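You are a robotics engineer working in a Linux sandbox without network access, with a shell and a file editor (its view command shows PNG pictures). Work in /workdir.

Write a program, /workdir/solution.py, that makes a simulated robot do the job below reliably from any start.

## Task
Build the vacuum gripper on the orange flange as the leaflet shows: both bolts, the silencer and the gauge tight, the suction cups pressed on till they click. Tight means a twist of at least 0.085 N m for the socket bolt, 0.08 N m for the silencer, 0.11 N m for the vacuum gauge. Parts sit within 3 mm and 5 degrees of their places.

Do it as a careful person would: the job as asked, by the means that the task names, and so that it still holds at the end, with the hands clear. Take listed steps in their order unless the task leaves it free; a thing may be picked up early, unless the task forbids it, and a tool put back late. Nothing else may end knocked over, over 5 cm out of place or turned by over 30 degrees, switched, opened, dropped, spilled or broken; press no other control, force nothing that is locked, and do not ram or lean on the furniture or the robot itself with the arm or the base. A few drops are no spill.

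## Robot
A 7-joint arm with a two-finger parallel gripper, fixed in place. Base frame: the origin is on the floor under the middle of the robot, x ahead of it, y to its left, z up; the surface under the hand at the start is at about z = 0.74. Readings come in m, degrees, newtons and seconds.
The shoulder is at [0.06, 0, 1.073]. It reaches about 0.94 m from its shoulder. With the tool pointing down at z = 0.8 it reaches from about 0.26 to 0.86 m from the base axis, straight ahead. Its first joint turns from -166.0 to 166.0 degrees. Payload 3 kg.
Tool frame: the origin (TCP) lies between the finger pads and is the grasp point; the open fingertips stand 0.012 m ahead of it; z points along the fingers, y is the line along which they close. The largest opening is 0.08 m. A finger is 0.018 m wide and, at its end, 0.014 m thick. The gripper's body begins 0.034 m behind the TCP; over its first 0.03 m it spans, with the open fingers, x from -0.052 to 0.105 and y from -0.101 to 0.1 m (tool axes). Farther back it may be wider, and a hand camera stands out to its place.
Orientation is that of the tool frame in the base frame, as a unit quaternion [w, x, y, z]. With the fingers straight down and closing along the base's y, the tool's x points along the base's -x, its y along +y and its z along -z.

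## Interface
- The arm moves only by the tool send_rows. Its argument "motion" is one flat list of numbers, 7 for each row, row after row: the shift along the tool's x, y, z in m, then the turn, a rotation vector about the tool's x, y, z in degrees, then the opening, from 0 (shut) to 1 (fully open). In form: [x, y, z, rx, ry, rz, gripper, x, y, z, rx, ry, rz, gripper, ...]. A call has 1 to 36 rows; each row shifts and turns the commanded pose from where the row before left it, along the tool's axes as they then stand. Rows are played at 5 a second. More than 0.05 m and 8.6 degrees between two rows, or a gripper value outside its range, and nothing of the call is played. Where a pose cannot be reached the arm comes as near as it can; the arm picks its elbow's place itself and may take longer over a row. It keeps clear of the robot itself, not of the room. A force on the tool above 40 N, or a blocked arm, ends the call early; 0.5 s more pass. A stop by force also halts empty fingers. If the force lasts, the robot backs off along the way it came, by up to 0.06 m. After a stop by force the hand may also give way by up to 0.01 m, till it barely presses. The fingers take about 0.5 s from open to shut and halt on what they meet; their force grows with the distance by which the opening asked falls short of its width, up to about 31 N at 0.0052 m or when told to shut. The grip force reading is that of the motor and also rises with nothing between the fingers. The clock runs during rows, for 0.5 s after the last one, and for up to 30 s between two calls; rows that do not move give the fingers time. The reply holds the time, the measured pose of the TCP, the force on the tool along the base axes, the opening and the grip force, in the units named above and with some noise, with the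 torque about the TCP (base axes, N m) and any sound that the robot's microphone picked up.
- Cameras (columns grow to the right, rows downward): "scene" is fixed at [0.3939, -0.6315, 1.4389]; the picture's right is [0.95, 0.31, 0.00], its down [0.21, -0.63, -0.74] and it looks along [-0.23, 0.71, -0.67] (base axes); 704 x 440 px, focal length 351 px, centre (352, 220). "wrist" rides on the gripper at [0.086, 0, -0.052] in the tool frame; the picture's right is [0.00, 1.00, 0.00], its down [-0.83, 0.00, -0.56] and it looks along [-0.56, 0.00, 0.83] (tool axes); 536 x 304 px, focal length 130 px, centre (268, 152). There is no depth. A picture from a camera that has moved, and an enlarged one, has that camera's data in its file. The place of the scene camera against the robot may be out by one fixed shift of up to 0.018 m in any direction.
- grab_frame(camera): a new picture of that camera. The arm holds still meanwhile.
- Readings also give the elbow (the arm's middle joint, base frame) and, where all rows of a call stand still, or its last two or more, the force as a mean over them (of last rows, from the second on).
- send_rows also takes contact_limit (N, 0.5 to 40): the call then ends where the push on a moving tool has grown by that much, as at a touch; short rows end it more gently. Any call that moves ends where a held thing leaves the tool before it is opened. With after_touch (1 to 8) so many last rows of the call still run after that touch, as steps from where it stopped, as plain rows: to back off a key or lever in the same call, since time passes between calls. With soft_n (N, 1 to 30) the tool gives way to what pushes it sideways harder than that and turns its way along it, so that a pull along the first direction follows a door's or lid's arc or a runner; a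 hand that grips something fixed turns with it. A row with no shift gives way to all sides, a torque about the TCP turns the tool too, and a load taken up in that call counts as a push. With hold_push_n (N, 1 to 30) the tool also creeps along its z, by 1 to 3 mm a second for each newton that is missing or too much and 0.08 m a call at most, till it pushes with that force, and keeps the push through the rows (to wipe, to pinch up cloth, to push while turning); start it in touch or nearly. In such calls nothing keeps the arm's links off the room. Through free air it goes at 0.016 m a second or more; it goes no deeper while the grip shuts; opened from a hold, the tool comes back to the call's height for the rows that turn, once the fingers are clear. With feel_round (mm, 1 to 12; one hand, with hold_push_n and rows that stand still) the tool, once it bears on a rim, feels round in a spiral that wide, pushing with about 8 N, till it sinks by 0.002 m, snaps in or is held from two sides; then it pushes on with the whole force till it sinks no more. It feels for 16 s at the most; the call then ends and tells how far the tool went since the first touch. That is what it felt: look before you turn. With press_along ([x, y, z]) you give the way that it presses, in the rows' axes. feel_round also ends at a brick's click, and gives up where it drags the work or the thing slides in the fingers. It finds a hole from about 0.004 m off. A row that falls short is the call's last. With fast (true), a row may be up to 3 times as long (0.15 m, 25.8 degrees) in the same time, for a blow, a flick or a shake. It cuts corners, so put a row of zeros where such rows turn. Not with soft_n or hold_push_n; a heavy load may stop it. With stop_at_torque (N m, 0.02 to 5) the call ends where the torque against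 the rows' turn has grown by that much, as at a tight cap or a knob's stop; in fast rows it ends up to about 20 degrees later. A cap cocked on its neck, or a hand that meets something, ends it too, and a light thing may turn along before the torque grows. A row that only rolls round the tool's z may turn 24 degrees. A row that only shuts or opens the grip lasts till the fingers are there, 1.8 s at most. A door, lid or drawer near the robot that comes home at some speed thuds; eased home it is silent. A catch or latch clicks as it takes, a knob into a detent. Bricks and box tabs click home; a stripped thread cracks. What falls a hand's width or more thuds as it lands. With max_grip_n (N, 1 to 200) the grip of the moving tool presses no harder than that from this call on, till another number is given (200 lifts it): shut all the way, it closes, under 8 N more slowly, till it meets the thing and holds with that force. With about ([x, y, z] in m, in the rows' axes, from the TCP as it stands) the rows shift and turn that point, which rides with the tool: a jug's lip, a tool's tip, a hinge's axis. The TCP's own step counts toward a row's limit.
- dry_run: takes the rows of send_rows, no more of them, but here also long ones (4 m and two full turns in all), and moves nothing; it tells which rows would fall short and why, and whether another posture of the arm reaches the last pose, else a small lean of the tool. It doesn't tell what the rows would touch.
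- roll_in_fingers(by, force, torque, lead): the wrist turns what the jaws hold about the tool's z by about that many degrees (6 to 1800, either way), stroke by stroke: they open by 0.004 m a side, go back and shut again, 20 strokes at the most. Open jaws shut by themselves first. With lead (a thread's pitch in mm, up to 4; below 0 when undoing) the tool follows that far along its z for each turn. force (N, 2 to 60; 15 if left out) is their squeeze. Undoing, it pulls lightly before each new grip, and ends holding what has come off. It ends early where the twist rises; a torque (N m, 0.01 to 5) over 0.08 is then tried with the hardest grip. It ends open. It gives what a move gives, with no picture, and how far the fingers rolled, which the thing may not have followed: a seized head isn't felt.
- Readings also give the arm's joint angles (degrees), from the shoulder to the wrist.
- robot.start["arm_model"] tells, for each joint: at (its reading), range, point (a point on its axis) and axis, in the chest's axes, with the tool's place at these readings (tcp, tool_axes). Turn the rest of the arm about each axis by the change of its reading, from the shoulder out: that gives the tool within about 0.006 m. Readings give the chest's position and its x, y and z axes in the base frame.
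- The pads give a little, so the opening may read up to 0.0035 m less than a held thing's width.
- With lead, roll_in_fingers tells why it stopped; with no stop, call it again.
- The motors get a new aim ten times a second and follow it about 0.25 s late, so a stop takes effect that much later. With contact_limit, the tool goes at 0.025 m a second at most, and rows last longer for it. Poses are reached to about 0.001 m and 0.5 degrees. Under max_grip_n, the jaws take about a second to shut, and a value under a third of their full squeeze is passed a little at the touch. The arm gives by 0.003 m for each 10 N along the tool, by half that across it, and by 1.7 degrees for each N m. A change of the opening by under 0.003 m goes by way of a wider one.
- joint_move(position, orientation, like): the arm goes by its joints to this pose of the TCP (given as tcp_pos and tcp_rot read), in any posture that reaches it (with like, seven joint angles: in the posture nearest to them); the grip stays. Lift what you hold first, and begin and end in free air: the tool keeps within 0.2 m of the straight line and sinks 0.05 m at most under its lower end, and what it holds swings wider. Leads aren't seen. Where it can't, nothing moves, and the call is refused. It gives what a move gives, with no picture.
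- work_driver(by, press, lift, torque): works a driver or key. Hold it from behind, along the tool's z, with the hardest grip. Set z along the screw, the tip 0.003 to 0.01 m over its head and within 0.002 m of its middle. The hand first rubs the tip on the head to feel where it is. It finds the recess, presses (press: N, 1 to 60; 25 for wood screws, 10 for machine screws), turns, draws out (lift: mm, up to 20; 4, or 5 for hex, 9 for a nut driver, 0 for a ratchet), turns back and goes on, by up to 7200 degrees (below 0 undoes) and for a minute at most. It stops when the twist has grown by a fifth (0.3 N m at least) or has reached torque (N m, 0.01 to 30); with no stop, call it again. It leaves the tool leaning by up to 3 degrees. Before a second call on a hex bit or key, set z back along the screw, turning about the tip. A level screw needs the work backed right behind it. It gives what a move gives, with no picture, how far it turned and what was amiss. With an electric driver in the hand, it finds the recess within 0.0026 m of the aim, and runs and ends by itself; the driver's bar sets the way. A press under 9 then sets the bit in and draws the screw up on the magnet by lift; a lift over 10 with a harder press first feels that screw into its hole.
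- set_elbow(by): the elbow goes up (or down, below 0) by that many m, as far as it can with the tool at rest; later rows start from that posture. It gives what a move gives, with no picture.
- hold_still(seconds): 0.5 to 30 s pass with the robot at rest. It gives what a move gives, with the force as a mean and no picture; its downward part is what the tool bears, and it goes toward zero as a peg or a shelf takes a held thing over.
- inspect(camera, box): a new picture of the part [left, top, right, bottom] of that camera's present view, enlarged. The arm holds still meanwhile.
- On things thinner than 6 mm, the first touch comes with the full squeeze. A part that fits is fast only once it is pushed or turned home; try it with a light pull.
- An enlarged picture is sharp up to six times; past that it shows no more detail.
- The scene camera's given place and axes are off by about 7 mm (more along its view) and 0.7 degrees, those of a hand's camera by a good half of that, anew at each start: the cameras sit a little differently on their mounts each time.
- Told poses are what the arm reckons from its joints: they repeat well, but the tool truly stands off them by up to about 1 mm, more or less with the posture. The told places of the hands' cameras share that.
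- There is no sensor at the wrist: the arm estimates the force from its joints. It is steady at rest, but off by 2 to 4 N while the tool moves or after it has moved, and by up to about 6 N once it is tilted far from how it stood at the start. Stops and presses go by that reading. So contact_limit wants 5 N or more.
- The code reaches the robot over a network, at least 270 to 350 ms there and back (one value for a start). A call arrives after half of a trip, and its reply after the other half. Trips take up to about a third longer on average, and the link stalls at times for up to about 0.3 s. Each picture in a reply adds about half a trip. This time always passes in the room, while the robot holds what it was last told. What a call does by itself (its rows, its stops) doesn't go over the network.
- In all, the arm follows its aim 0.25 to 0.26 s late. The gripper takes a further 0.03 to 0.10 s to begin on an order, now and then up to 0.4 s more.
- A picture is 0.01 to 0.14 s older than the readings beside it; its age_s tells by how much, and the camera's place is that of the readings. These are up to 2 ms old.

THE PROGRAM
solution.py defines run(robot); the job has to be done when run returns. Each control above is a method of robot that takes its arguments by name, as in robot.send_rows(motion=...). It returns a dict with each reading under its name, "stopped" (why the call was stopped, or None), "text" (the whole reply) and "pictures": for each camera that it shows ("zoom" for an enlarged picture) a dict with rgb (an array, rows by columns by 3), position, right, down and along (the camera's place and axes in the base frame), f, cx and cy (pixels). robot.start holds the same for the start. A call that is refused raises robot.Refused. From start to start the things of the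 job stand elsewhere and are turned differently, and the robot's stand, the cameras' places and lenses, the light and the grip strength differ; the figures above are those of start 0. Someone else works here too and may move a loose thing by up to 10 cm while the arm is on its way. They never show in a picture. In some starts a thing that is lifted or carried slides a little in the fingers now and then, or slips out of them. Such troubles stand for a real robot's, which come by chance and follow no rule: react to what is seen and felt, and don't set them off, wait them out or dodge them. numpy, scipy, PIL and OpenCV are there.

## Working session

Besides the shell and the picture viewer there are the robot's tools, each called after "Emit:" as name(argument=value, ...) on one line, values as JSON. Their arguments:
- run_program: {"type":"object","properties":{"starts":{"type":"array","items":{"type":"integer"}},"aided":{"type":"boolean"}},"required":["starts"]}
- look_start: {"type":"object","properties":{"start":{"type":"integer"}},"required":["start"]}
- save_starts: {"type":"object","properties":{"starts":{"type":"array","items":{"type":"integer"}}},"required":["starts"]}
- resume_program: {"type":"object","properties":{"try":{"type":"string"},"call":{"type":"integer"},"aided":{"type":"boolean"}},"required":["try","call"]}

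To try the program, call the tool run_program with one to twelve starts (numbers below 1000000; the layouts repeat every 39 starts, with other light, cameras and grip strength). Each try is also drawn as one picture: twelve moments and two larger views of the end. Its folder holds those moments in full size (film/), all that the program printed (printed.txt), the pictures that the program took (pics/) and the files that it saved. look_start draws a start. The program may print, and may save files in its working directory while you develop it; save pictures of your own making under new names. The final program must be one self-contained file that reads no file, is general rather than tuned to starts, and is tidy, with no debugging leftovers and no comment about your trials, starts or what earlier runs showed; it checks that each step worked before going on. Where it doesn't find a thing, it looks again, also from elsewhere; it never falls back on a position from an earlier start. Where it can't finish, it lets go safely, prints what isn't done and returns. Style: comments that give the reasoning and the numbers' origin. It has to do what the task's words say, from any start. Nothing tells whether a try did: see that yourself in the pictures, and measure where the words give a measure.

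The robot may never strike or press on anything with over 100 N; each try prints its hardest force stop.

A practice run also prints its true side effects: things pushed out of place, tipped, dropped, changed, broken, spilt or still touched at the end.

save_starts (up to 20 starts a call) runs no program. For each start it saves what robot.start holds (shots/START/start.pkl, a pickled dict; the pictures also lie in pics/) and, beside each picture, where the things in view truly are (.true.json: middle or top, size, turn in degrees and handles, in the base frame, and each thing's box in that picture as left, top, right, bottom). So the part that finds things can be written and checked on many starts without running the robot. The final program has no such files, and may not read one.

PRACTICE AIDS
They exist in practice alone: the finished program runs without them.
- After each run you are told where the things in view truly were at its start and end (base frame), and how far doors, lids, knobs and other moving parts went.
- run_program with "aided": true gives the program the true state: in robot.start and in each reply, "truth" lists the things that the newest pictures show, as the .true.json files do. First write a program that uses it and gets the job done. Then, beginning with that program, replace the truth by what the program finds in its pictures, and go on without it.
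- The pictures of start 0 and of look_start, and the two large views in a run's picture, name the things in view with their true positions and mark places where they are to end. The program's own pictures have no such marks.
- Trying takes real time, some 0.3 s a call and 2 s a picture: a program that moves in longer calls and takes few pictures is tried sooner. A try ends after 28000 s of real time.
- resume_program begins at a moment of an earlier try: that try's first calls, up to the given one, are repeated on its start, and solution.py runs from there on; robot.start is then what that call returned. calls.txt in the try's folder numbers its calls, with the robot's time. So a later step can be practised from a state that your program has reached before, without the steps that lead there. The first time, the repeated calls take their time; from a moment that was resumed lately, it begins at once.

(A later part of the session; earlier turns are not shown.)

Emit:
run_program(starts=[1,3,5,7,9,14,17,18,20,31,34,38])

```text
start 1: the program ran to its end; ended at 45 s after 33 calls; force stops 0; side effects: none; picture: runs/009_start1/film.png
truly, at the start (base frame, m): adapter disc middle [0.331, 0.398, 0.747], turned 37.0 degrees; gripper plate middle [0.39, 0.548, 0.764], turned -36.0 degrees; ejector cartridge middle [0.506, 0.261, 0.758], turned 67.0 degrees; silencer middle [0.785, 0.369, 0.753], turned 15.0 degrees; vacuum gauge middle [0.407, 0.367, 0.753], turned 16.0 degrees; suction cup middle [0.548, 0.518, 0.753], turned 158.0 degrees; suction cup middle [0.789, 0.141, 0.753], turned 26.0 degrees; suction cup middle [0.604, 0.415, 0.761], turned -96.0 degrees; suction cup middle [0.567, 0.321, 0.761], turned -62.0 degrees; hex key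 middle [0.75, 0.287, 0.793], turned -40.0 degrees; peg board middle [0.636, 0.269, 0.747], turned -49.0 degrees; drilled block middle [0.712, 0.319, 0.751], turned -40.0 degrees
truly, at the end (base frame, m): adapter disc middle [0.331, 0.398, 0.747], turned 37.0 degrees; gripper plate middle [0.39, 0.548, 0.764], turned -36.0 degrees; ejector cartridge middle [0.506, 0.261, 0.758], turned 67.0 degrees; socket bolt middle [0.524, 0.208, 0.756], turned -167.0 degrees; silencer middle [0.785, 0.369, 0.753], turned 15.0 degrees; vacuum gauge middle [0.407, 0.367, 0.753], turned 16.0 degrees; suction cup middle [0.548, 0.518, 0.753], turned 158.0 degrees; suction cup middle [0.789, 0.141, 0.753], turned 26.0 degrees; suction cup middle [0.604, 0.415, 0.761], turned -96.0 degrees; suction cup middle [0.567, 0.321, 0.761], turned -62.0 degrees; hex key middle [0.75, 0.287, 0.793], turned -40.0 degrees; drilled block middle [0.712, 0.319, 0.751], turned -40.0 degrees; peg board middle [0.636, 0.269, 0.747], turned -49.0 degrees
flange [543.9 424.9] -44.83 0.3 [-0.2 -1.5  0.8]

start 3: the program ran to its end; ended at 45 s after 32 calls; force stops 0; side effects: none; picture: runs/009_start3/film.png
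truly, at the start (base frame, m): adapter disc middle [0.59, -0.509, 0.747], turned 46.0 degrees; gripper plate middle [0.62, -0.235, 0.764], turned -140.0 degrees; ejector cartridge middle [0.403, -0.5, 0.758], turned 121.0 degrees; socket bolt middle [0.396, -0.3, 0.756], turned -57.0 degrees; socket bolt middle [0.28, -0.371, 0.756], turned -107.0 degrees; silencer middle [0.343, -0.576, 0.753], turned 80.0 degrees; vacuum gauge middle [0.303, -0.411, 0.753], turned 5.0 degrees; suction cup middle [0.694, -0.462, 0.753], turned 179.0 degrees; suction cup middle [0.513, -0.492, 0.753], turned -145.0 degrees; suction cup middle [0.183, -0.49, 0.753], turned 142.0 degrees; suction cup middle [0.405, -0.368, 0.753], turned -28.0 degrees
truly, at the end (base frame, m): adapter disc middle [0.59, -0.509, 0.747], turned 46.0 degrees; gripper plate middle [0.62, -0.235, 0.764], turned -140.0 degrees; ejector cartridge middle [0.403, -0.5, 0.758], turned 121.0 degrees; socket bolt middle [0.396, -0.3, 0.756], turned -57.0 degrees; socket bolt middle [0.28, -0.371, 0.756], turned -107.0 degrees; silencer middle [0.343, -0.576, 0.753], turned 80.0 degrees; vacuum gauge middle [0.303, -0.411, 0.753], turned 5.0 degrees; suction cup middle [0.694, -0.462, 0.753], turned 179.0 degrees; suction cup middle [0.513, -0.492, 0.753], turned -145.0 degrees; suction cup middle [0.183, -0.49, 0.753], turned 142.0 degrees; suction cup middle [0.405, -0.368, 0.753], turned -28.0 degrees; hex key middle [0.386, -0.649, 0.793], turned -135.0 degrees; peg board middle [0.315, -0.506, 0.747], turned -135.0 degrees; drilled block middle [0.421, -0.614, 0.751], turned -135.0 degrees
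flange [ 494.8 -403.1] -134.91 0.27 [ 5.  -0.7  2.8]

start 5: the program ran to its end; ended at 46 s after 32 calls; force stops 0; side effects: none; picture: runs/009_start5/film.png
truly, at the start (base frame, m): adapter disc middle [0.001, 0.597, 0.747], turned 80.0 degrees; gripper plate middle [-0.115, 0.601, 0.764], turned 86.0 degrees; ejector cartridge middle [0.223, 0.662, 0.758], turned -48.0 degrees; socket bolt middle [0.183, 0.777, 0.756], turned -113.0 degrees; silencer middle [0.174, 0.566, 0.753], turned -3.0 degrees; vacuum gauge middle [0.032, 0.765, 0.753], turned 114.0 degrees; suction cup middle [0.182, 0.667, 0.761], turned 176.0 degrees; suction cup middle [0.027, 0.654, 0.753], turned -77.0 degrees; suction cup middle [0.088, 0.722, 0.753], turned -155.0 degrees; suction cup middle [0.144, 0.5, 0.753], turned -46.0 degrees; peg board middle [0.335, 0.58, 0.747], turned 0.0 degrees; hex key middle [0.374, 0.68, 0.793], turned -34.0 degrees; drilled block middle [0.333, 0.708, 0.751], turned -34.0 degrees
truly, at the end (base frame, m): adapter disc middle [0.001, 0.597, 0.747], turned 80.0 degrees; gripper plate middle [-0.115, 0.601, 0.764], turned 86.0 degrees; ejector cartridge middle [0.223, 0.662, 0.758], turned -48.0 degrees; socket bolt middle [0.292, 0.466, 0.756], turned 136.0 degrees; socket bolt middle [0.183, 0.777, 0.756], turned -113.0 degrees; silencer middle [0.174, 0.566, 0.753], turned -3.0 degrees; vacuum gauge middle [0.032, 0.765, 0.753], turned 114.0 degrees; suction cup middle [0.182, 0.667, 0.761], turned 176.0 degrees; suction cup middle [0.027, 0.654, 0.753], turned -77.0 degrees; suction cup middle [0.088, 0.722, 0.753], turned -155.0 degrees; suction cup middle [0.144, 0.5, 0.753], turned -46.0 degrees; hex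 key middle [0.374, 0.68, 0.793], turned -34.0 degrees; peg board middle [0.335, 0.58, 0.747], turned 0.0 degrees; drilled block middle [0.333, 0.708, 0.751], turned -34.0 degrees
flange [135.9 635.5] -0.06 0.31 [ 0.1  3.8 -9.7]

start 7: the program ran to its end; ended at 43 s after 32 calls; force stops 0; side effects: none; picture: runs/009_start7/film.png
truly, at the start (base frame, m): adapter disc middle [0.288, 0.575, 0.747], turned 92.0 degrees; gripper plate middle [0.248, 0.813, 0.764], turned -145.0 degrees; ejector cartridge middle [0.33, 0.493, 0.758], turned -18.0 degrees; silencer middle [0.71, 0.474, 0.753], turned 74.0 degrees; vacuum gauge middle [0.488, 0.625, 0.753], turned -177.0 degrees; suction cup middle [0.411, 0.501, 0.761], turned 66.0 degrees; suction cup middle [0.611, 0.493, 0.753], turned -147.0 degrees; suction cup middle [0.393, 0.409, 0.753], turned 131.0 degrees; suction cup middle [0.447, 0.327, 0.753], turned 27.0 degrees; hex key middle [0.574, 0.418, 0.793], turned -51.0 degrees; peg board middle [0.506, 0.385, 0.747], turned -45.0 degrees; drilled block middle [0.542, 0.457, 0.751], turned -51.0 degrees
truly, at the end (base frame, m): adapter disc middle [0.288, 0.575, 0.747], turned 92.0 degrees; gripper plate middle [0.248, 0.813, 0.764], turned -145.0 degrees; ejector cartridge middle [0.33, 0.493, 0.758], turned -18.0 degrees; socket bolt middle [0.641, 0.287, 0.756], turned -34.0 degrees; socket bolt middle [0.47, 0.251, 0.756], turned 32.0 degrees; silencer middle [0.71, 0.474, 0.753], turned 74.0 degrees; vacuum gauge middle [0.488, 0.625, 0.753], turned -177.0 degrees; suction cup middle [0.411, 0.501, 0.761], turned 66.0 degrees; suction cup middle [0.611, 0.493, 0.753], turned -147.0 degrees; suction cup middle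 [0.393, 0.409, 0.753], turned 131.0 degrees; suction cup middle [0.447, 0.327, 0.753], turned 27.0 degrees; hex key middle [0.574, 0.418, 0.793], turned -51.0 degrees; peg board middle [0.506, 0.385, 0.747], turned -45.0 degrees; drilled block middle [0.542, 0.457, 0.751], turned -51.0 degrees
flange [404.  565.1] -45.21 0.3 [-2.7  1.6 -1.5]

start 9: the program ran to its end; ended at 44 s after 33 calls; force stops 0; side effects: none; picture: runs/009_start9/film.png
truly, at the start (base frame, m): adapter disc middle [0.495, 0.552, 0.747], turned 103.0 degrees; gripper plate middle [0.573, 0.72, 0.764], turned -95.0 degrees; ejector cartridge middle [0.656, 0.472, 0.758], turned -104.0 degrees; socket bolt middle [0.668, 0.527, 0.756], turned 179.0 degrees; socket bolt middle [0.594, 0.18, 0.756], turned 33.0 degrees; silencer middle [0.466, 0.255, 0.753], turned -164.0 degrees; vacuum gauge middle [0.422, 0.528, 0.753], turned 141.0 degrees; suction cup middle [0.472, 0.404, 0.753], turned -88.0 degrees; suction cup middle [0.712, 0.389, 0.753], turned 83.0 degrees; suction cup middle [0.695, 0.465, 0.753], turned -178.0 degrees; suction cup middle [0.757, 0.327, 0.753], turned 132.0 degrees; hex key middle [0.624, 0.291, 0.793], turned -107.0 degrees; peg board middle [0.53, 0.315, 0.747], turned -90.0 degrees
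truly, at the end (base frame, m): adapter disc middle [0.495, 0.552, 0.747], turned 103.0 degrees; gripper plate middle [0.573, 0.72, 0.764], turned -95.0 degrees; ejector cartridge middle [0.656, 0.472, 0.758], turned -104.0 degrees; socket bolt middle [0.668, 0.527, 0.756], turned 179.0 degrees; socket bolt middle [0.594, 0.18, 0.756], turned 33.0 degrees; silencer middle [0.466, 0.255, 0.753], turned -164.0 degrees; vacuum gauge middle [0.422, 0.528, 0.753], turned 141.0 degrees; suction cup middle [0.472, 0.404, 0.753], turned -88.0 degrees; suction cup middle [0.712, 0.389, 0.753], turned 83.0 degrees; suction cup middle [0.695, 0.465, 0.753], turned -178.0 degrees; suction cup middle [0.757, 0.327, 0.753], turned 132.0 degrees; hex key middle [0.624, 0.291, 0.793], turned -107.0 degrees; peg board middle [0.53, 0.315, 0.747], turned -90.0 degrees; drilled block middle [0.638, 0.339, 0.751], turned -107.0 degrees
flange [584.5 515. ] -90.2 0.31 [-0.3  3.  -7. ]

start 14: the program ran to its end; ended at 52 s after 36 calls; force stops 0; side effects: none; picture: runs/009_start14/film.png
truly, at the start (base frame, m): adapter disc middle [0.446, 0.421, 0.747], turned -98.0 degrees; gripper plate middle [0.302, 0.574, 0.764], turned -10.0 degrees; ejector cartridge middle [0.665, 0.162, 0.758], turned 46.0 degrees; silencer middle [0.52, 0.346, 0.753], turned -76.0 degrees; vacuum gauge middle [0.721, 0.429, 0.753], turned -82.0 degrees; suction cup middle [0.5, 0.477, 0.753], turned 116.0 degrees; suction cup middle [0.661, 0.469, 0.753], turned -135.0 degrees; suction cup middle [0.821, 0.342, 0.753], turned -87.0 degrees; suction cup middle [0.682, 0.423, 0.753], turned -33.0 degrees; gauge stand middle [0.544, 0.53, 0.745], turned -45.0 degrees
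truly, at the end (base frame, m): adapter disc middle [0.446, 0.421, 0.747], turned -98.0 degrees; gripper plate middle [0.302, 0.574, 0.764], turned -10.0 degrees; ejector cartridge middle [0.665, 0.162, 0.758], turned 46.0 degrees; socket bolt middle [0.443, 0.582, 0.756], turned -54.0 degrees; socket bolt middle [0.555, 0.267, 0.756], turned 95.0 degrees; silencer middle [0.52, 0.346, 0.753], turned -76.0 degrees; vacuum gauge middle [0.721, 0.429, 0.753], turned -82.0 degrees; suction cup middle [0.5, 0.477, 0.753], turned 116.0 degrees; suction cup middle [0.661, 0.469, 0.753], turned -135.0 degrees; suction cup middle [0.821, 0.342, 0.753], turned -87.0 degrees; suction cup middle [0.682, 0.423, 0.753], turned -33.0 degrees; hex key middle [0.795, 0.236, 0.793], turned -33.0 degrees; drilled block middle [0.753, 0.263, 0.751], turned -33.0 degrees; peg board middle [0.682, 0.209, 0.747], turned -45.0 degrees
flange [580.  389.2] -45.01 0.32 [-5.3 -3.   2.3]

start 17: the program ran to its end; ended at 41 s after 32 calls; force stops 0; side effects: none; picture: runs/009_start17/film.png
truly, at the start (base frame, m): adapter disc middle [0.285, 0.632, 0.747], turned 131.0 degrees; gripper plate middle [0.241, 0.477, 0.764], turned 98.0 degrees; ejector cartridge middle [0.426, 0.633, 0.758], turned -145.0 degrees; socket bolt middle [0.493, 0.524, 0.756], turned -43.0 degrees; silencer middle [0.511, 0.487, 0.753], turned -75.0 degrees; vacuum gauge middle [0.38, 0.648, 0.753], turned 116.0 degrees; suction cup middle [0.338, 0.332, 0.753], turned 44.0 degrees; suction cup middle [0.409, 0.194, 0.753], turned 179.0 degrees; suction cup middle [0.471, 0.484, 0.753], turned 135.0 degrees; suction cup middle [0.598, 0.435, 0.753], turned 5.0 degrees; hex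 key middle [0.604, 0.278, 0.793], turned -45.0 degrees; peg board middle [0.506, 0.244, 0.747], turned -45.0 degrees; drilled block middle [0.569, 0.313, 0.751], turned -45.0 degrees; gauge stand middle [0.368, 0.566, 0.745], turned -45.0 degrees
truly, at the end (base frame, m): adapter disc middle [0.285, 0.632, 0.747], turned 131.0 degrees; gripper plate middle [0.241, 0.477, 0.764], turned 98.0 degrees; ejector cartridge middle [0.426, 0.633, 0.758], turned -145.0 degrees; socket bolt middle [0.493, 0.524, 0.756], turned -43.0 degrees; socket bolt middle [0.321, 0.369, 0.756], turned -85.0 degrees; silencer middle [0.511, 0.487, 0.753], turned -75.0 degrees; vacuum gauge middle [0.38, 0.648, 0.753], turned 116.0 degrees; suction cup middle [0.338, 0.332, 0.753], turned 44.0 degrees; suction cup middle [0.409, 0.194, 0.753], turned 179.0 degrees; suction cup middle [0.471, 0.484, 0.753], turned 135.0 degrees; suction cup middle [0.598, 0.435, 0.753], turned 5.0 degrees; hex key middle [0.604, 0.278, 0.793], turned -45.0 degrees; peg board middle [0.506, 0.244, 0.747], turned -45.0 degrees; drilled block middle [0.569, 0.313, 0.751], turned -45.0 degrees
flange [402.9 424.1] -45.04 0.23 [  2.    3.  -10.2]

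start 18: the program ran to its end; ended at 47 s after 33 calls; force stops 0; side effects: none; picture: runs/009_start18/film.png
truly, at the start (base frame, m): adapter disc middle [0.425, 0.477, 0.747], turned 81.0 degrees; gripper plate middle [0.403, 0.73, 0.764], turned 142.0 degrees; ejector cartridge middle [0.82, 0.245, 0.758], turned -146.0 degrees; silencer middle [0.8, 0.454, 0.753], turned 84.0 degrees; vacuum gauge middle [0.468, 0.353, 0.753], turned 143.0 degrees; suction cup middle [0.769, 0.151, 0.753], turned -15.0 degrees; suction cup middle [0.522, 0.324, 0.753], turned -99.0 degrees; suction cup middle [0.655, 0.513, 0.753], turned 50.0 degrees; suction cup middle [0.604, 0.239, 0.753], turned 102.0 degrees; peg board middle [0.682, 0.279, 0.747], turned -45.0 degrees
truly, at the end (base frame, m): adapter disc middle [0.425, 0.477, 0.747], turned 81.0 degrees; gripper plate middle [0.403, 0.73, 0.764], turned 142.0 degrees; ejector cartridge middle [0.82, 0.245, 0.758], turned -146.0 degrees; socket bolt middle [0.745, 0.443, 0.756], turned -167.0 degrees; socket bolt middle [0.838, 0.398, 0.756], turned -114.0 degrees; silencer middle [0.8, 0.454, 0.753], turned 84.0 degrees; vacuum gauge middle [0.468, 0.353, 0.753], turned 143.0 degrees; suction cup middle [0.769, 0.151, 0.753], turned -15.0 degrees; suction cup middle [0.522, 0.324, 0.753], turned -99.0 degrees; suction cup middle [0.655, 0.513, 0.753], turned 50.0 degrees; suction cup middle [0.604, 0.239, 0.753], turned 102.0 degrees; hex key middle [0.771, 0.326, 0.793], turned -53.0 degrees; peg board middle [0.682, 0.279, 0.747], turned -45.0 degrees; drilled block middle [0.74, 0.366, 0.751], turned -53.0 degrees
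flange [579.4 460.4] -44.91 0.31 [ 2.   0.7 -3.8]

start 20: the program ran to its end; ended at 44 s after 33 calls; force stops 0; side effects: none; picture: runs/009_start20/film.png
truly, at the start (base frame, m): adapter disc middle [0.388, 0.414, 0.747], turned 177.0 degrees; gripper plate middle [0.267, 0.703, 0.764], turned 81.0 degrees; ejector cartridge middle [0.341, 0.575, 0.758], turned -138.0 degrees; socket bolt middle [0.443, 0.318, 0.756], turned 64.0 degrees; silencer middle [0.704, 0.43, 0.753], turned 128.0 degrees; vacuum gauge middle [0.492, 0.661, 0.753], turned -154.0 degrees; suction cup middle [0.505, 0.234, 0.753], turned 13.0 degrees; suction cup middle [0.749, 0.313, 0.753], turned 101.0 degrees; suction cup middle [0.461, 0.295, 0.753], turned 78.0 degrees; suction cup middle [0.633, 0.208, 0.753], turned 114.0 degrees; hex key middle [0.624, 0.404, 0.793], turned -44.0 degrees; peg board middle [0.54, 0.327, 0.747], turned -35.0 degrees; drilled block middle [0.588, 0.439, 0.751], turned -44.0 degrees
truly, at the end (base frame, m): adapter disc middle [0.388, 0.414, 0.747], turned 177.0 degrees; gripper plate middle [0.267, 0.703, 0.764], turned 81.0 degrees; ejector cartridge middle [0.341, 0.575, 0.758], turned -138.0 degrees; socket bolt middle [0.443, 0.318, 0.756], turned 64.0 degrees; socket bolt middle [0.529, 0.562, 0.756], turned -123.0 degrees; silencer middle [0.704, 0.43, 0.753], turned 128.0 degrees; vacuum gauge middle [0.492, 0.661, 0.753], turned -154.0 degrees; suction cup middle [0.505, 0.234, 0.753], turned 13.0 degrees; suction cup middle [0.749, 0.313, 0.753], turned 101.0 degrees; suction cup middle [0.461, 0.295, 0.753], turned 78.0 degrees; suction cup middle [0.633, 0.208, 0.753], turned 114.0 degrees; hex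 key middle [0.624, 0.404, 0.793], turned -44.0 degrees; peg board middle [0.54, 0.327, 0.747], turned -35.0 degrees; drilled block middle [0.588, 0.439, 0.751], turned -44.0 degrees; leaflet middle [0.686, 0.697, 0.873], turned -38.0 degrees
flange [438.4 530.4] -45.2 0.29 [ 0.5  2.  -0.9]

start 31: the program ran to its end; ended at 46 s after 33 calls; force stops 0; side effects: none; picture: runs/009_start31/film.png
truly, at the start (base frame, m): adapter disc middle [0.587, 0.091, 0.747], turned -9.0 degrees; gripper plate middle [0.785, 0.192, 0.764], turned 15.0 degrees; ejector cartridge middle [0.855, -0.034, 0.758], turned -117.0 degrees; silencer middle [0.58, -0.304, 0.753], turned 150.0 degrees; vacuum gauge middle [0.62, 0.166, 0.753], turned 169.0 degrees; suction cup middle [0.551, -0.103, 0.753], turned 35.0 degrees; suction cup middle [0.576, -0.237, 0.753], turned 157.0 degrees; suction cup middle [0.744, 0.092, 0.753], turned -81.0 degrees; suction cup middle [0.887, -0.23, 0.753], turned -53.0 degrees; peg board middle [0.68, -0.235, 0.747], turned -90.0 degrees; hex key middle [0.764, -0.259, 0.793], turned -95.0 degrees
truly, at the end (base frame, m): adapter disc middle [0.587, 0.091, 0.747], turned -9.0 degrees; gripper plate middle [0.785, 0.192, 0.764], turned 15.0 degrees; ejector cartridge middle [0.855, -0.034, 0.758], turned -117.0 degrees; socket bolt middle [0.864, -0.003, 0.756], turned -70.0 degrees; socket bolt middle [0.582, -0.05, 0.756], turned 96.0 degrees; silencer middle [0.58, -0.304, 0.753], turned 150.0 degrees; vacuum gauge middle [0.62, 0.166, 0.753], turned 169.0 degrees; suction cup middle [0.551, -0.103, 0.753], turned 35.0 degrees; suction cup middle [0.576, -0.237, 0.753], turned 157.0 degrees; suction cup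 middle [0.744, 0.092, 0.753], turned -81.0 degrees; suction cup middle [0.887, -0.23, 0.753], turned -53.0 degrees; hex key middle [0.764, -0.259, 0.793], turned -95.0 degrees; peg board middle [0.68, -0.235, 0.747], turned -90.0 degrees; drilled block middle [0.769, -0.209, 0.751], turned -95.0 degrees; leaflet middle [1.046, -0.104, 0.873], turned -89.0 degrees
flange [734.5 -34.9] -89.98 0.24 [ 3.2 -0.1  1.3]

start 34: the program ran to its end; ended at 47 s after 34 calls; force stops 0; side effects: none; picture: runs/009_start34/film.png
truly, at the start (base frame, m): adapter disc middle [0.282, 0.411, 0.747], turned -139.0 degrees; gripper plate middle [0.382, 0.703, 0.764], turned 86.0 degrees; ejector cartridge middle [0.475, 0.184, 0.758], turned -115.0 degrees; socket bolt middle [0.598, 0.414, 0.756], turned 90.0 degrees; silencer middle [0.3, 0.158, 0.753], turned 173.0 degrees; vacuum gauge middle [0.571, 0.333, 0.753], turned -153.0 degrees; suction cup middle [0.276, 0.302, 0.753], turned 166.0 degrees; suction cup middle [0.563, 0.543, 0.753], turned -136.0 degrees; suction cup middle [0.352, 0.535, 0.753], turned 80.0 degrees; suction cup middle [0.548, 0.419, 0.753], turned 107.0 degrees; hex key middle [0.451, 0.228, 0.793], turned -94.0 degrees; drilled block middle [0.455, 0.277, 0.751], turned -94.0 degrees; peg board middle [0.38, 0.265, 0.747], turned -90.0 degrees
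truly, at the end (base frame, m): adapter disc middle [0.282, 0.411, 0.747], turned -139.0 degrees; gripper plate middle [0.382, 0.703, 0.764], turned 86.0 degrees; ejector cartridge middle [0.475, 0.184, 0.758], turned -115.0 degrees; socket bolt middle [0.529, 0.488, 0.756], turned -155.0 degrees; socket bolt middle [0.598, 0.414, 0.756], turned 90.0 degrees; silencer middle [0.3, 0.158, 0.753], turned 173.0 degrees; vacuum gauge middle [0.571, 0.333, 0.753], turned -153.0 degrees; suction cup middle [0.276, 0.302, 0.753], turned 166.0 degrees; suction cup middle [0.563, 0.543, 0.753], turned -136.0 degrees; suction cup middle [0.352, 0.535, 0.753], turned 80.0 degrees; suction cup middle [0.548, 0.419, 0.753], turned 107.0 degrees; hex key middle [0.451, 0.228, 0.793], turned -94.0 degrees; drilled block middle [0.455, 0.277, 0.751], turned -94.0 degrees; peg board middle [0.38, 0.265, 0.747], turned -90.0 degrees
flange [434.8 465.7] -89.98 0.29 [6.2 0.5 6.3]

start 38: the program ran to its end; ended at 46 s after 32 calls; force stops 0; side effects: none; picture: runs/009_start38/film.png
truly, at the start (base frame, m): adapter disc middle [0.343, 0.435, 0.747], turned -128.0 degrees; gripper plate middle [0.446, 0.593, 0.764], turned 176.0 degrees; ejector cartridge middle [0.326, 0.227, 0.758], turned -113.0 degrees; socket bolt middle [0.519, 0.396, 0.756], turned -107.0 degrees; silencer middle [0.441, 0.471, 0.753], turned -26.0 degrees; vacuum gauge middle [0.651, 0.337, 0.753], turned 47.0 degrees; suction cup middle [0.329, 0.324, 0.753], turned 96.0 degrees; suction cup middle [0.677, 0.101, 0.753], turned 115.0 degrees; suction cup middle [0.323, 0.071, 0.753], turned -44.0 degrees; suction cup middle [0.392, 0.248, 0.753], turned 147.0 degrees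; hex key middle [0.531, 0.107, 0.793], turned -88.0 degrees; peg board middle [0.43, 0.115, 0.747], turned -90.0 degrees; drilled block middle [0.53, 0.157, 0.751], turned -88.0 degrees
truly, at the end (base frame, m): adapter disc middle [0.343, 0.435, 0.747], turned -128.0 degrees; gripper plate middle [0.446, 0.593, 0.764], turned 176.0 degrees; ejector cartridge middle [0.326, 0.227, 0.758], turned -113.0 degrees; socket bolt middle [0.371, -0.036, 0.756], turned 159.0 degrees; socket bolt middle [0.519, 0.396, 0.756], turned -107.0 degrees; silencer middle [0.441, 0.471, 0.753], turned -26.0 degrees; vacuum gauge middle [0.651, 0.337, 0.753], turned 47.0 degrees; suction cup middle [0.329, 0.324, 0.753], turned 96.0 degrees; suction cup middle [0.677, 0.101, 0.753], turned 115.0 degrees; suction cup middle [0.323, 0.071, 0.753], turned -44.0 degrees; suction cup middle [0.392, 0.248, 0.753], turned 147.0 degrees; hex key middle [0.531, 0.107, 0.793], turned -88.0 degrees; peg board middle [0.43, 0.115, 0.747], turned -90.0 degrees; drilled block middle [0.53, 0.157, 0.751], turned -88.0 degrees
flange [484.8 315. ] -90.0 0.26 [ 1.5  1.6 -0. ]
```

```bash
cd /workdir && ls -la . src dev runs && cat build.sh && cat src/10_geometry.py src/20_arm.py
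```

```text
.:
total 80
drwxr-xr-x  9 agent agent  4096 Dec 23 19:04 .
drwxr-xr-x 22 root  root   4096 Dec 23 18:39 ..
drwxr-xr-x  2 agent agent  4096 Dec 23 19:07 __pycache__
-rwxr-xr-x  1 agent agent    92 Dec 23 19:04 build.sh
drwxr-xr-x  2 agent agent  4096 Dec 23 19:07 dev
drwxr-xr-x  2 agent agent  4096 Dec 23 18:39 pics
drwxr-xr-x 21 agent agent  4096 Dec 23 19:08 runs
drwxr-xr-x 41 agent agent  4096 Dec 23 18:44 shots
-rw-r--r--  1 agent agent 30674 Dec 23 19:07 solution.py
drwxr-xr-x  2 agent agent  4096 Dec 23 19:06 src
drwxr-xr-x  3 agent agent  4096 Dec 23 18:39 start0
-rw-r--r--  1 agent agent   588 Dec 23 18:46 tl.py

dev:
total 88
drwxr-xr-x 2 agent agent 4096 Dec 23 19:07 .
drwxr-xr-x 9 agent agent 4096 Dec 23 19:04 ..
-rw-r--r-- 1 agent agent  246 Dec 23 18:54 C6.pkl
-rw-r--r-- 1 agent agent  916 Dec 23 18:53 P6.pkl
-rw-r--r-- 1 agent agent 1581 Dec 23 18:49 base.py
-rw-r--r-- 1 agent agent  591 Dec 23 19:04 dbg.py
-rw-r--r-- 1 agent agent 1325 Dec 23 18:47 e1.py
-rw-r--r-- 1 agent agent 1281 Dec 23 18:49 e2.py
-rw-r--r-- 1 agent agent 2264 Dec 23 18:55 e3.py
-rw-r--r-- 1 agent agent 1749 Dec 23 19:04 e4.py
-rw-r--r-- 1 agent agent 1751 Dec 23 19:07 e5.py
-rw-r--r-- 1 agent agent  908 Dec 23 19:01 find0.py
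-rw-r--r-- 1 agent agent 5098 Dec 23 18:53 fitdev.py
-rw-r--r-- 1 agent agent 1305 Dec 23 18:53 g1.py
-rw-r--r-- 1 agent agent 1302 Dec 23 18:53 g2.py
-rw-r--r-- 1 agent agent 3499 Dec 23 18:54 g3.py
-rw-r--r-- 1 agent agent  934 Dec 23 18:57 g4.py
-rw-r--r-- 1 agent agent 1808 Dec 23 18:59 g5.py
-rw-r--r-- 1 agent agent 1634 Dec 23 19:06 g6.py
-rw-r--r-- 1 agent agent  666 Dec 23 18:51 mont.py
-rw-r--r-- 1 agent agent  445 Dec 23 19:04 off.py

runs:
total 84
drwxr-xr-x 21 agent agent 4096 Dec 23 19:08 .
drwxr-xr-x  9 agent agent 4096 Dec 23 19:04 ..
drwxr-xr-x  4 agent agent 4096 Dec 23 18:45 003_start4
drwxr-xr-x  4 agent agent 4096 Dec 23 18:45 004_start4
drwxr-xr-x  4 agent agent 4096 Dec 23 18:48 005_start6
drwxr-xr-x  4 agent agent 4096 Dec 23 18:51 006_start2
drwxr-xr-x  4 agent agent 4096 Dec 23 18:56 007_start2
drwxr-xr-x  4 agent agent 4096 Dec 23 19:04 008_start4
drwxr-xr-x  4 agent agent 4096 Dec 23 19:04 008_start6
drwxr-xr-x  4 agent agent 4096 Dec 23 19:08 009_start1
drwxr-xr-x  4 agent agent 4096 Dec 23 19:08 009_start14
drwxr-xr-x  4 agent agent 4096 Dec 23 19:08 009_start17
drwxr-xr-x  4 agent agent 4096 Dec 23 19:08 009_start18
drwxr-xr-x  4 agent agent 4096 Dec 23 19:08 009_start20
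drwxr-xr-x  4 agent agent 4096 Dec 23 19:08 009_start3
drwxr-xr-x  4 agent agent 4096 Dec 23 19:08 009_start31
drwxr-xr-x  4 agent agent 4096 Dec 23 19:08 009_start34
drwxr-xr-x  4 agent agent 4096 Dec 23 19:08 009_start38
drwxr-xr-x  4 agent agent 4096 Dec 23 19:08 009_start5
drwxr-xr-x  4 agent agent 4096 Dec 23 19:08 009_start7
drwxr-xr-x  4 agent agent 4096 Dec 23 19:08 009_start9

src:
total 44
drwxr-xr-x 2 agent agent 4096 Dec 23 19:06 .
drwxr-xr-x 9 agent agent 4096 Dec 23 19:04 ..
-rw-r--r-- 1 agent agent 2401 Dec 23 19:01 10_geometry.py
-rw-r--r-- 1 agent agent 5859 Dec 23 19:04 20_arm.py
-rw-r--r-- 1 agent agent 3332 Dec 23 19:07 30_camera.py
-rw-r--r-- 1 agent agent 7303 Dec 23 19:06 40_shapes.py
-rw-r--r-- 1 agent agent 8529 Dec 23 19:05 50_fit.py
#!/bin/bash
cd /workdir; cat src/*.py "$@" > solution.py; python3 -m py_compile solution.py
"""Build the vacuum gripper on the orange flange, in the order of the leaflet.

Lengths are in mm and angles in degrees; only the calls to the robot use metres.
A pose is a 4 x 4 matrix. A part's own frame has its origin in the middle of its
underside, with z up as it stands in the finished gripper.
"""
import itertools

import cv2
import numpy as np
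from scipy import ndimage
from scipy.spatial.transform import Rotation

BENCH = 740.0  # height of the bench, from the robot's description
UP = np.array([0.0, 0.0, 1.0])


class Trouble(Exception):
    """A step did not work; the text says what was seen or felt."""


# ---------------------------------------------------------------- poses

def shift(x=0.0, y=0.0, z=0.0):
    pose = np.eye(4)
    pose[:3, 3] = x, y, z
    return pose


def turn(x=0.0, y=0.0, z=0.0):
    """The pose of a rotation vector."""
    pose = np.eye(4)
    pose[:3, :3] = cv2.Rodrigues(np.radians([x, y, z]))[0]
    return pose


def nudge(six):
    """The pose of a shift (three numbers) and a rotation vector (three more)."""
    return shift(*six[:3]) @ turn(*six[3:])


def invert(pose):
    back = np.eye(4)
    back[:3, :3] = pose[:3, :3].T
    back[:3, 3] = -pose[:3, 3] @ pose[:3, :3]
    return back


def place(pose, points):
    return np.asarray(points, float) @ pose[:3, :3].T + pose[:3, 3]


def rotation_of(pose):
    return Rotation.from_matrix(pose[:3, :3]).as_rotvec(degrees=True)


def gap(a, b):
    """Distance and angle between two poses."""
    step = invert(a) @ b
    return np.linalg.norm(step[:3, 3]), np.linalg.norm(rotation_of(step))


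def azimuth(vector):
    return np.degrees(np.arctan2(vector[1], vector[0]))


def wrap(angle, low=-180.0):
    return (angle - low) % 360.0 + low


def tilt_of(pose):
    return np.degrees(np.arccos(np.clip(pose[2, 2], -1, 1)))


def hand_pose(at, yaw, lean=0.0):
    """Fingers down at `at`, the camera side facing `yaw` and raised by `lean`."""
    return shift(*at) @ turn(z=yaw) @ turn(x=180) @ turn(y=lean)


def yaw_of(tool):
    """Where the camera side faces; read off the closing line, which stays level."""
    return azimuth(tool[:3, 1]) + 90.0


def raised(pose, by):
    return shift(z=by) @ pose


def grid(*axes):
    return np.stack(np.meshgrid(*axes, indexing="ij"), -1)


def span(low, high, step):
    return np.linspace(low, high, max(2, int(np.ceil(abs(high - low) / step)) + 1))


# ---------------------------------------------------------------- the arm

class Arm:
    """Moves in base coordinates, on top of the robot's relative rows."""

    # The wrist turns from -209 to 119 degrees; paths cut the circle in the gap between.
    WRIST_CUT = -225.0

    def __init__(self, robot):
        self.robot = robot
        start = robot.start
        model = start["arm_model"]
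        chest = 1000 * np.array(start["chest position"])
        self.rest = np.array(model["at"])
        self.limits = np.array(model["range"])
        self.axes = np.array(model["axis"])
        self.pivots = 1000 * np.array(model["point"]) + chest
        self.rest_tool = shift(*(1000 * np.array(model["tcp"]) + chest))
        self.rest_tool[:3, :3] = np.array(model["tool_axes"]).T
        self.shoulder = self.pivots[0]
        self.note(start)
        self.aim = self.pose.copy()
        self.opening = 80.0

    def note(self, reply):
        self.reply = reply
        w, x, y, z = reply["tcp_rot"]
        self.pose = shift(*(1000 * np.array(reply["tcp_pos"])))
        self.pose[:3, :3] = Rotation.from_quat([x, y, z, w]).as_matrix()
        self.width = 1000 * reply["width"]
        self.force = np.array(reply.get("mean force", reply["wrist_force"]))
        return reply

    def call(self, name, **given):
        return self.note(getattr(self.robot, name)(**given))

    # -- kinematics, for planning only

    def forward(self, angles):
        chain, pivots, axes = np.eye(4), [], []
        for axis, pivot, by in zip(self.axes, self.pivots, angles - self.rest):
            pivots.append(place(chain, pivot))
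            axes.append(chain[:3, :3] @ axis)
            joint = turn(*(axis * by))
            joint[:3, 3] = pivot - joint[:3, :3] @ pivot
            chain = chain @ joint
        return chain @ self.rest_tool, np.array(pivots), np.array(axes)

    def wrist_turn(self, tool):
        """About what the last joint reads at this pose."""
        return wrap(azimuth(tool[:3, 3] - self.shoulder) + 180 - yaw_of(tool), self.WRIST_CUT)

    def posture(self, tool):
        """Joint angles and pivots for a pose with the elbow up, or None if it is out of easy reach."""
        angles = np.array([azimuth(tool[:3, 3] - self.shoulder), 25, 0, 100, 0, 60, self.wrist_turn(tool)])
        moving = [0, 1, 3, 4, 5, 6]
        for _ in range(25):
            now, pivots, axes = self.forward(angles)
            miss = np.r_[tool[:3, 3] - now[:3, 3], 300 * np.radians(rotation_of(tool @ invert(now)))]
            if np.linalg.norm(miss) < 0.5:
                break
            effect = np.c_[np.cross(axes, now[:3, 3] - pivots), 300 * axes][moving]
            step = np.linalg.solve(effect @ effect.T + 25 * np.eye(6), effect @ miss)
            angles[moving] += np.degrees(step) * min(1.0, 0.5 / np.abs(step).max())
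        else:
            return None
        inside = (angles > self.limits[:, 0] + 8).all() and (angles < self.limits[:, 1] - 8).all()
        # The arm is straight at 27 degrees of the elbow, and the wrist is singular at 0 of joint 6.
        return (angles, pivots) if inside and angles[3] > 42 and angles[5] > 18 else None

    # -- moving

    def between(self, start, goal, steps):
        """Poses along a straight line; the hand turns the way round that its wrist allows."""
        yaws = yaw_of(start), yaw_of(goal)
        swing = wrap(azimuth(goal[:3, 3] - self.shoulder) - azimuth(start[:3, 3] - self.shoulder))
        spin = swing - self.wrist_turn(goal) + self.wrist_turn(start)
        first, last = (turn(z=-yaw) @ shift(*-pose[:3, 3]) @ pose for yaw, pose in zip(yaws, (start, goal)))
        tip = rotation_of(invert(first) @ last)
        count = steps(np.linalg.norm(goal[:3, 3] - start[:3, 3]), abs(spin) + np.linalg.norm(tip))
        return [shift(*(start[:3, 3] + part * (goal[:3, 3] - start[:3, 3]))) @ turn(z=yaws[0] + part * spin)
                @ first @ turn(*(part * tip)) for part in np.arange(1, count + 1) / count]

    def play(self, poses, **options):
        """Send poses as rows. Returns why the robot stopped, or None."""
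        for begin in range(0, len(poses), 36):
            motion = []
            for pose in poses[begin:begin + 36]:
                step = invert(self.aim) @ pose
                motion += [*(step[:3, 3] / 1000), *rotation_of(step), self.opening / 80]
                self.aim = pose
            reply = self.call("send_rows", motion=[float(value) for value in motion], **options)
            if reply["stopped"]:
                self.aim = self.pose.copy()
                return reply["stopped"]
        return None

    def line(self, goal, speed, start=None):
        """Rows to the goal at `speed` mm a second; the robot plays five a second, of 8.6 degrees at most."""
        return self.between(self.aim if start is None else start, goal,
                            lambda far, angle: max(1, int(np.ceil(max(5 * far / speed, angle / 8.0)))))

    def go(self, *goals, speed=150.0):
        """Move through free air."""
        poses = []
        for goal in goals:
            poses += self.line(goal, speed, poses[-1] if poses else None)
        stopped = self.play(poses)
        if not stopped and not self.arrived():
            self.call("hold_still", seconds=0.5)
        if stopped or not self.arrived(4.0):
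            self.aim = self.pose.copy()
            raise Trouble(f"the arm did not get where it was sent ({stopped or 'it fell short'})")

    def arrived(self, within=1.5):
        far, angle = gap(self.pose, self.aim)
        return far < within and angle < within / 2

    def jaws(self, opening, force=None):
        """Set the fingers; an opening of 0 grips with `force` newtons."""
        self.opening = float(np.clip(opening, 0, 80))
        self.play([self.aim] * 2, **({"max_grip_n": force} if force else {}))
```

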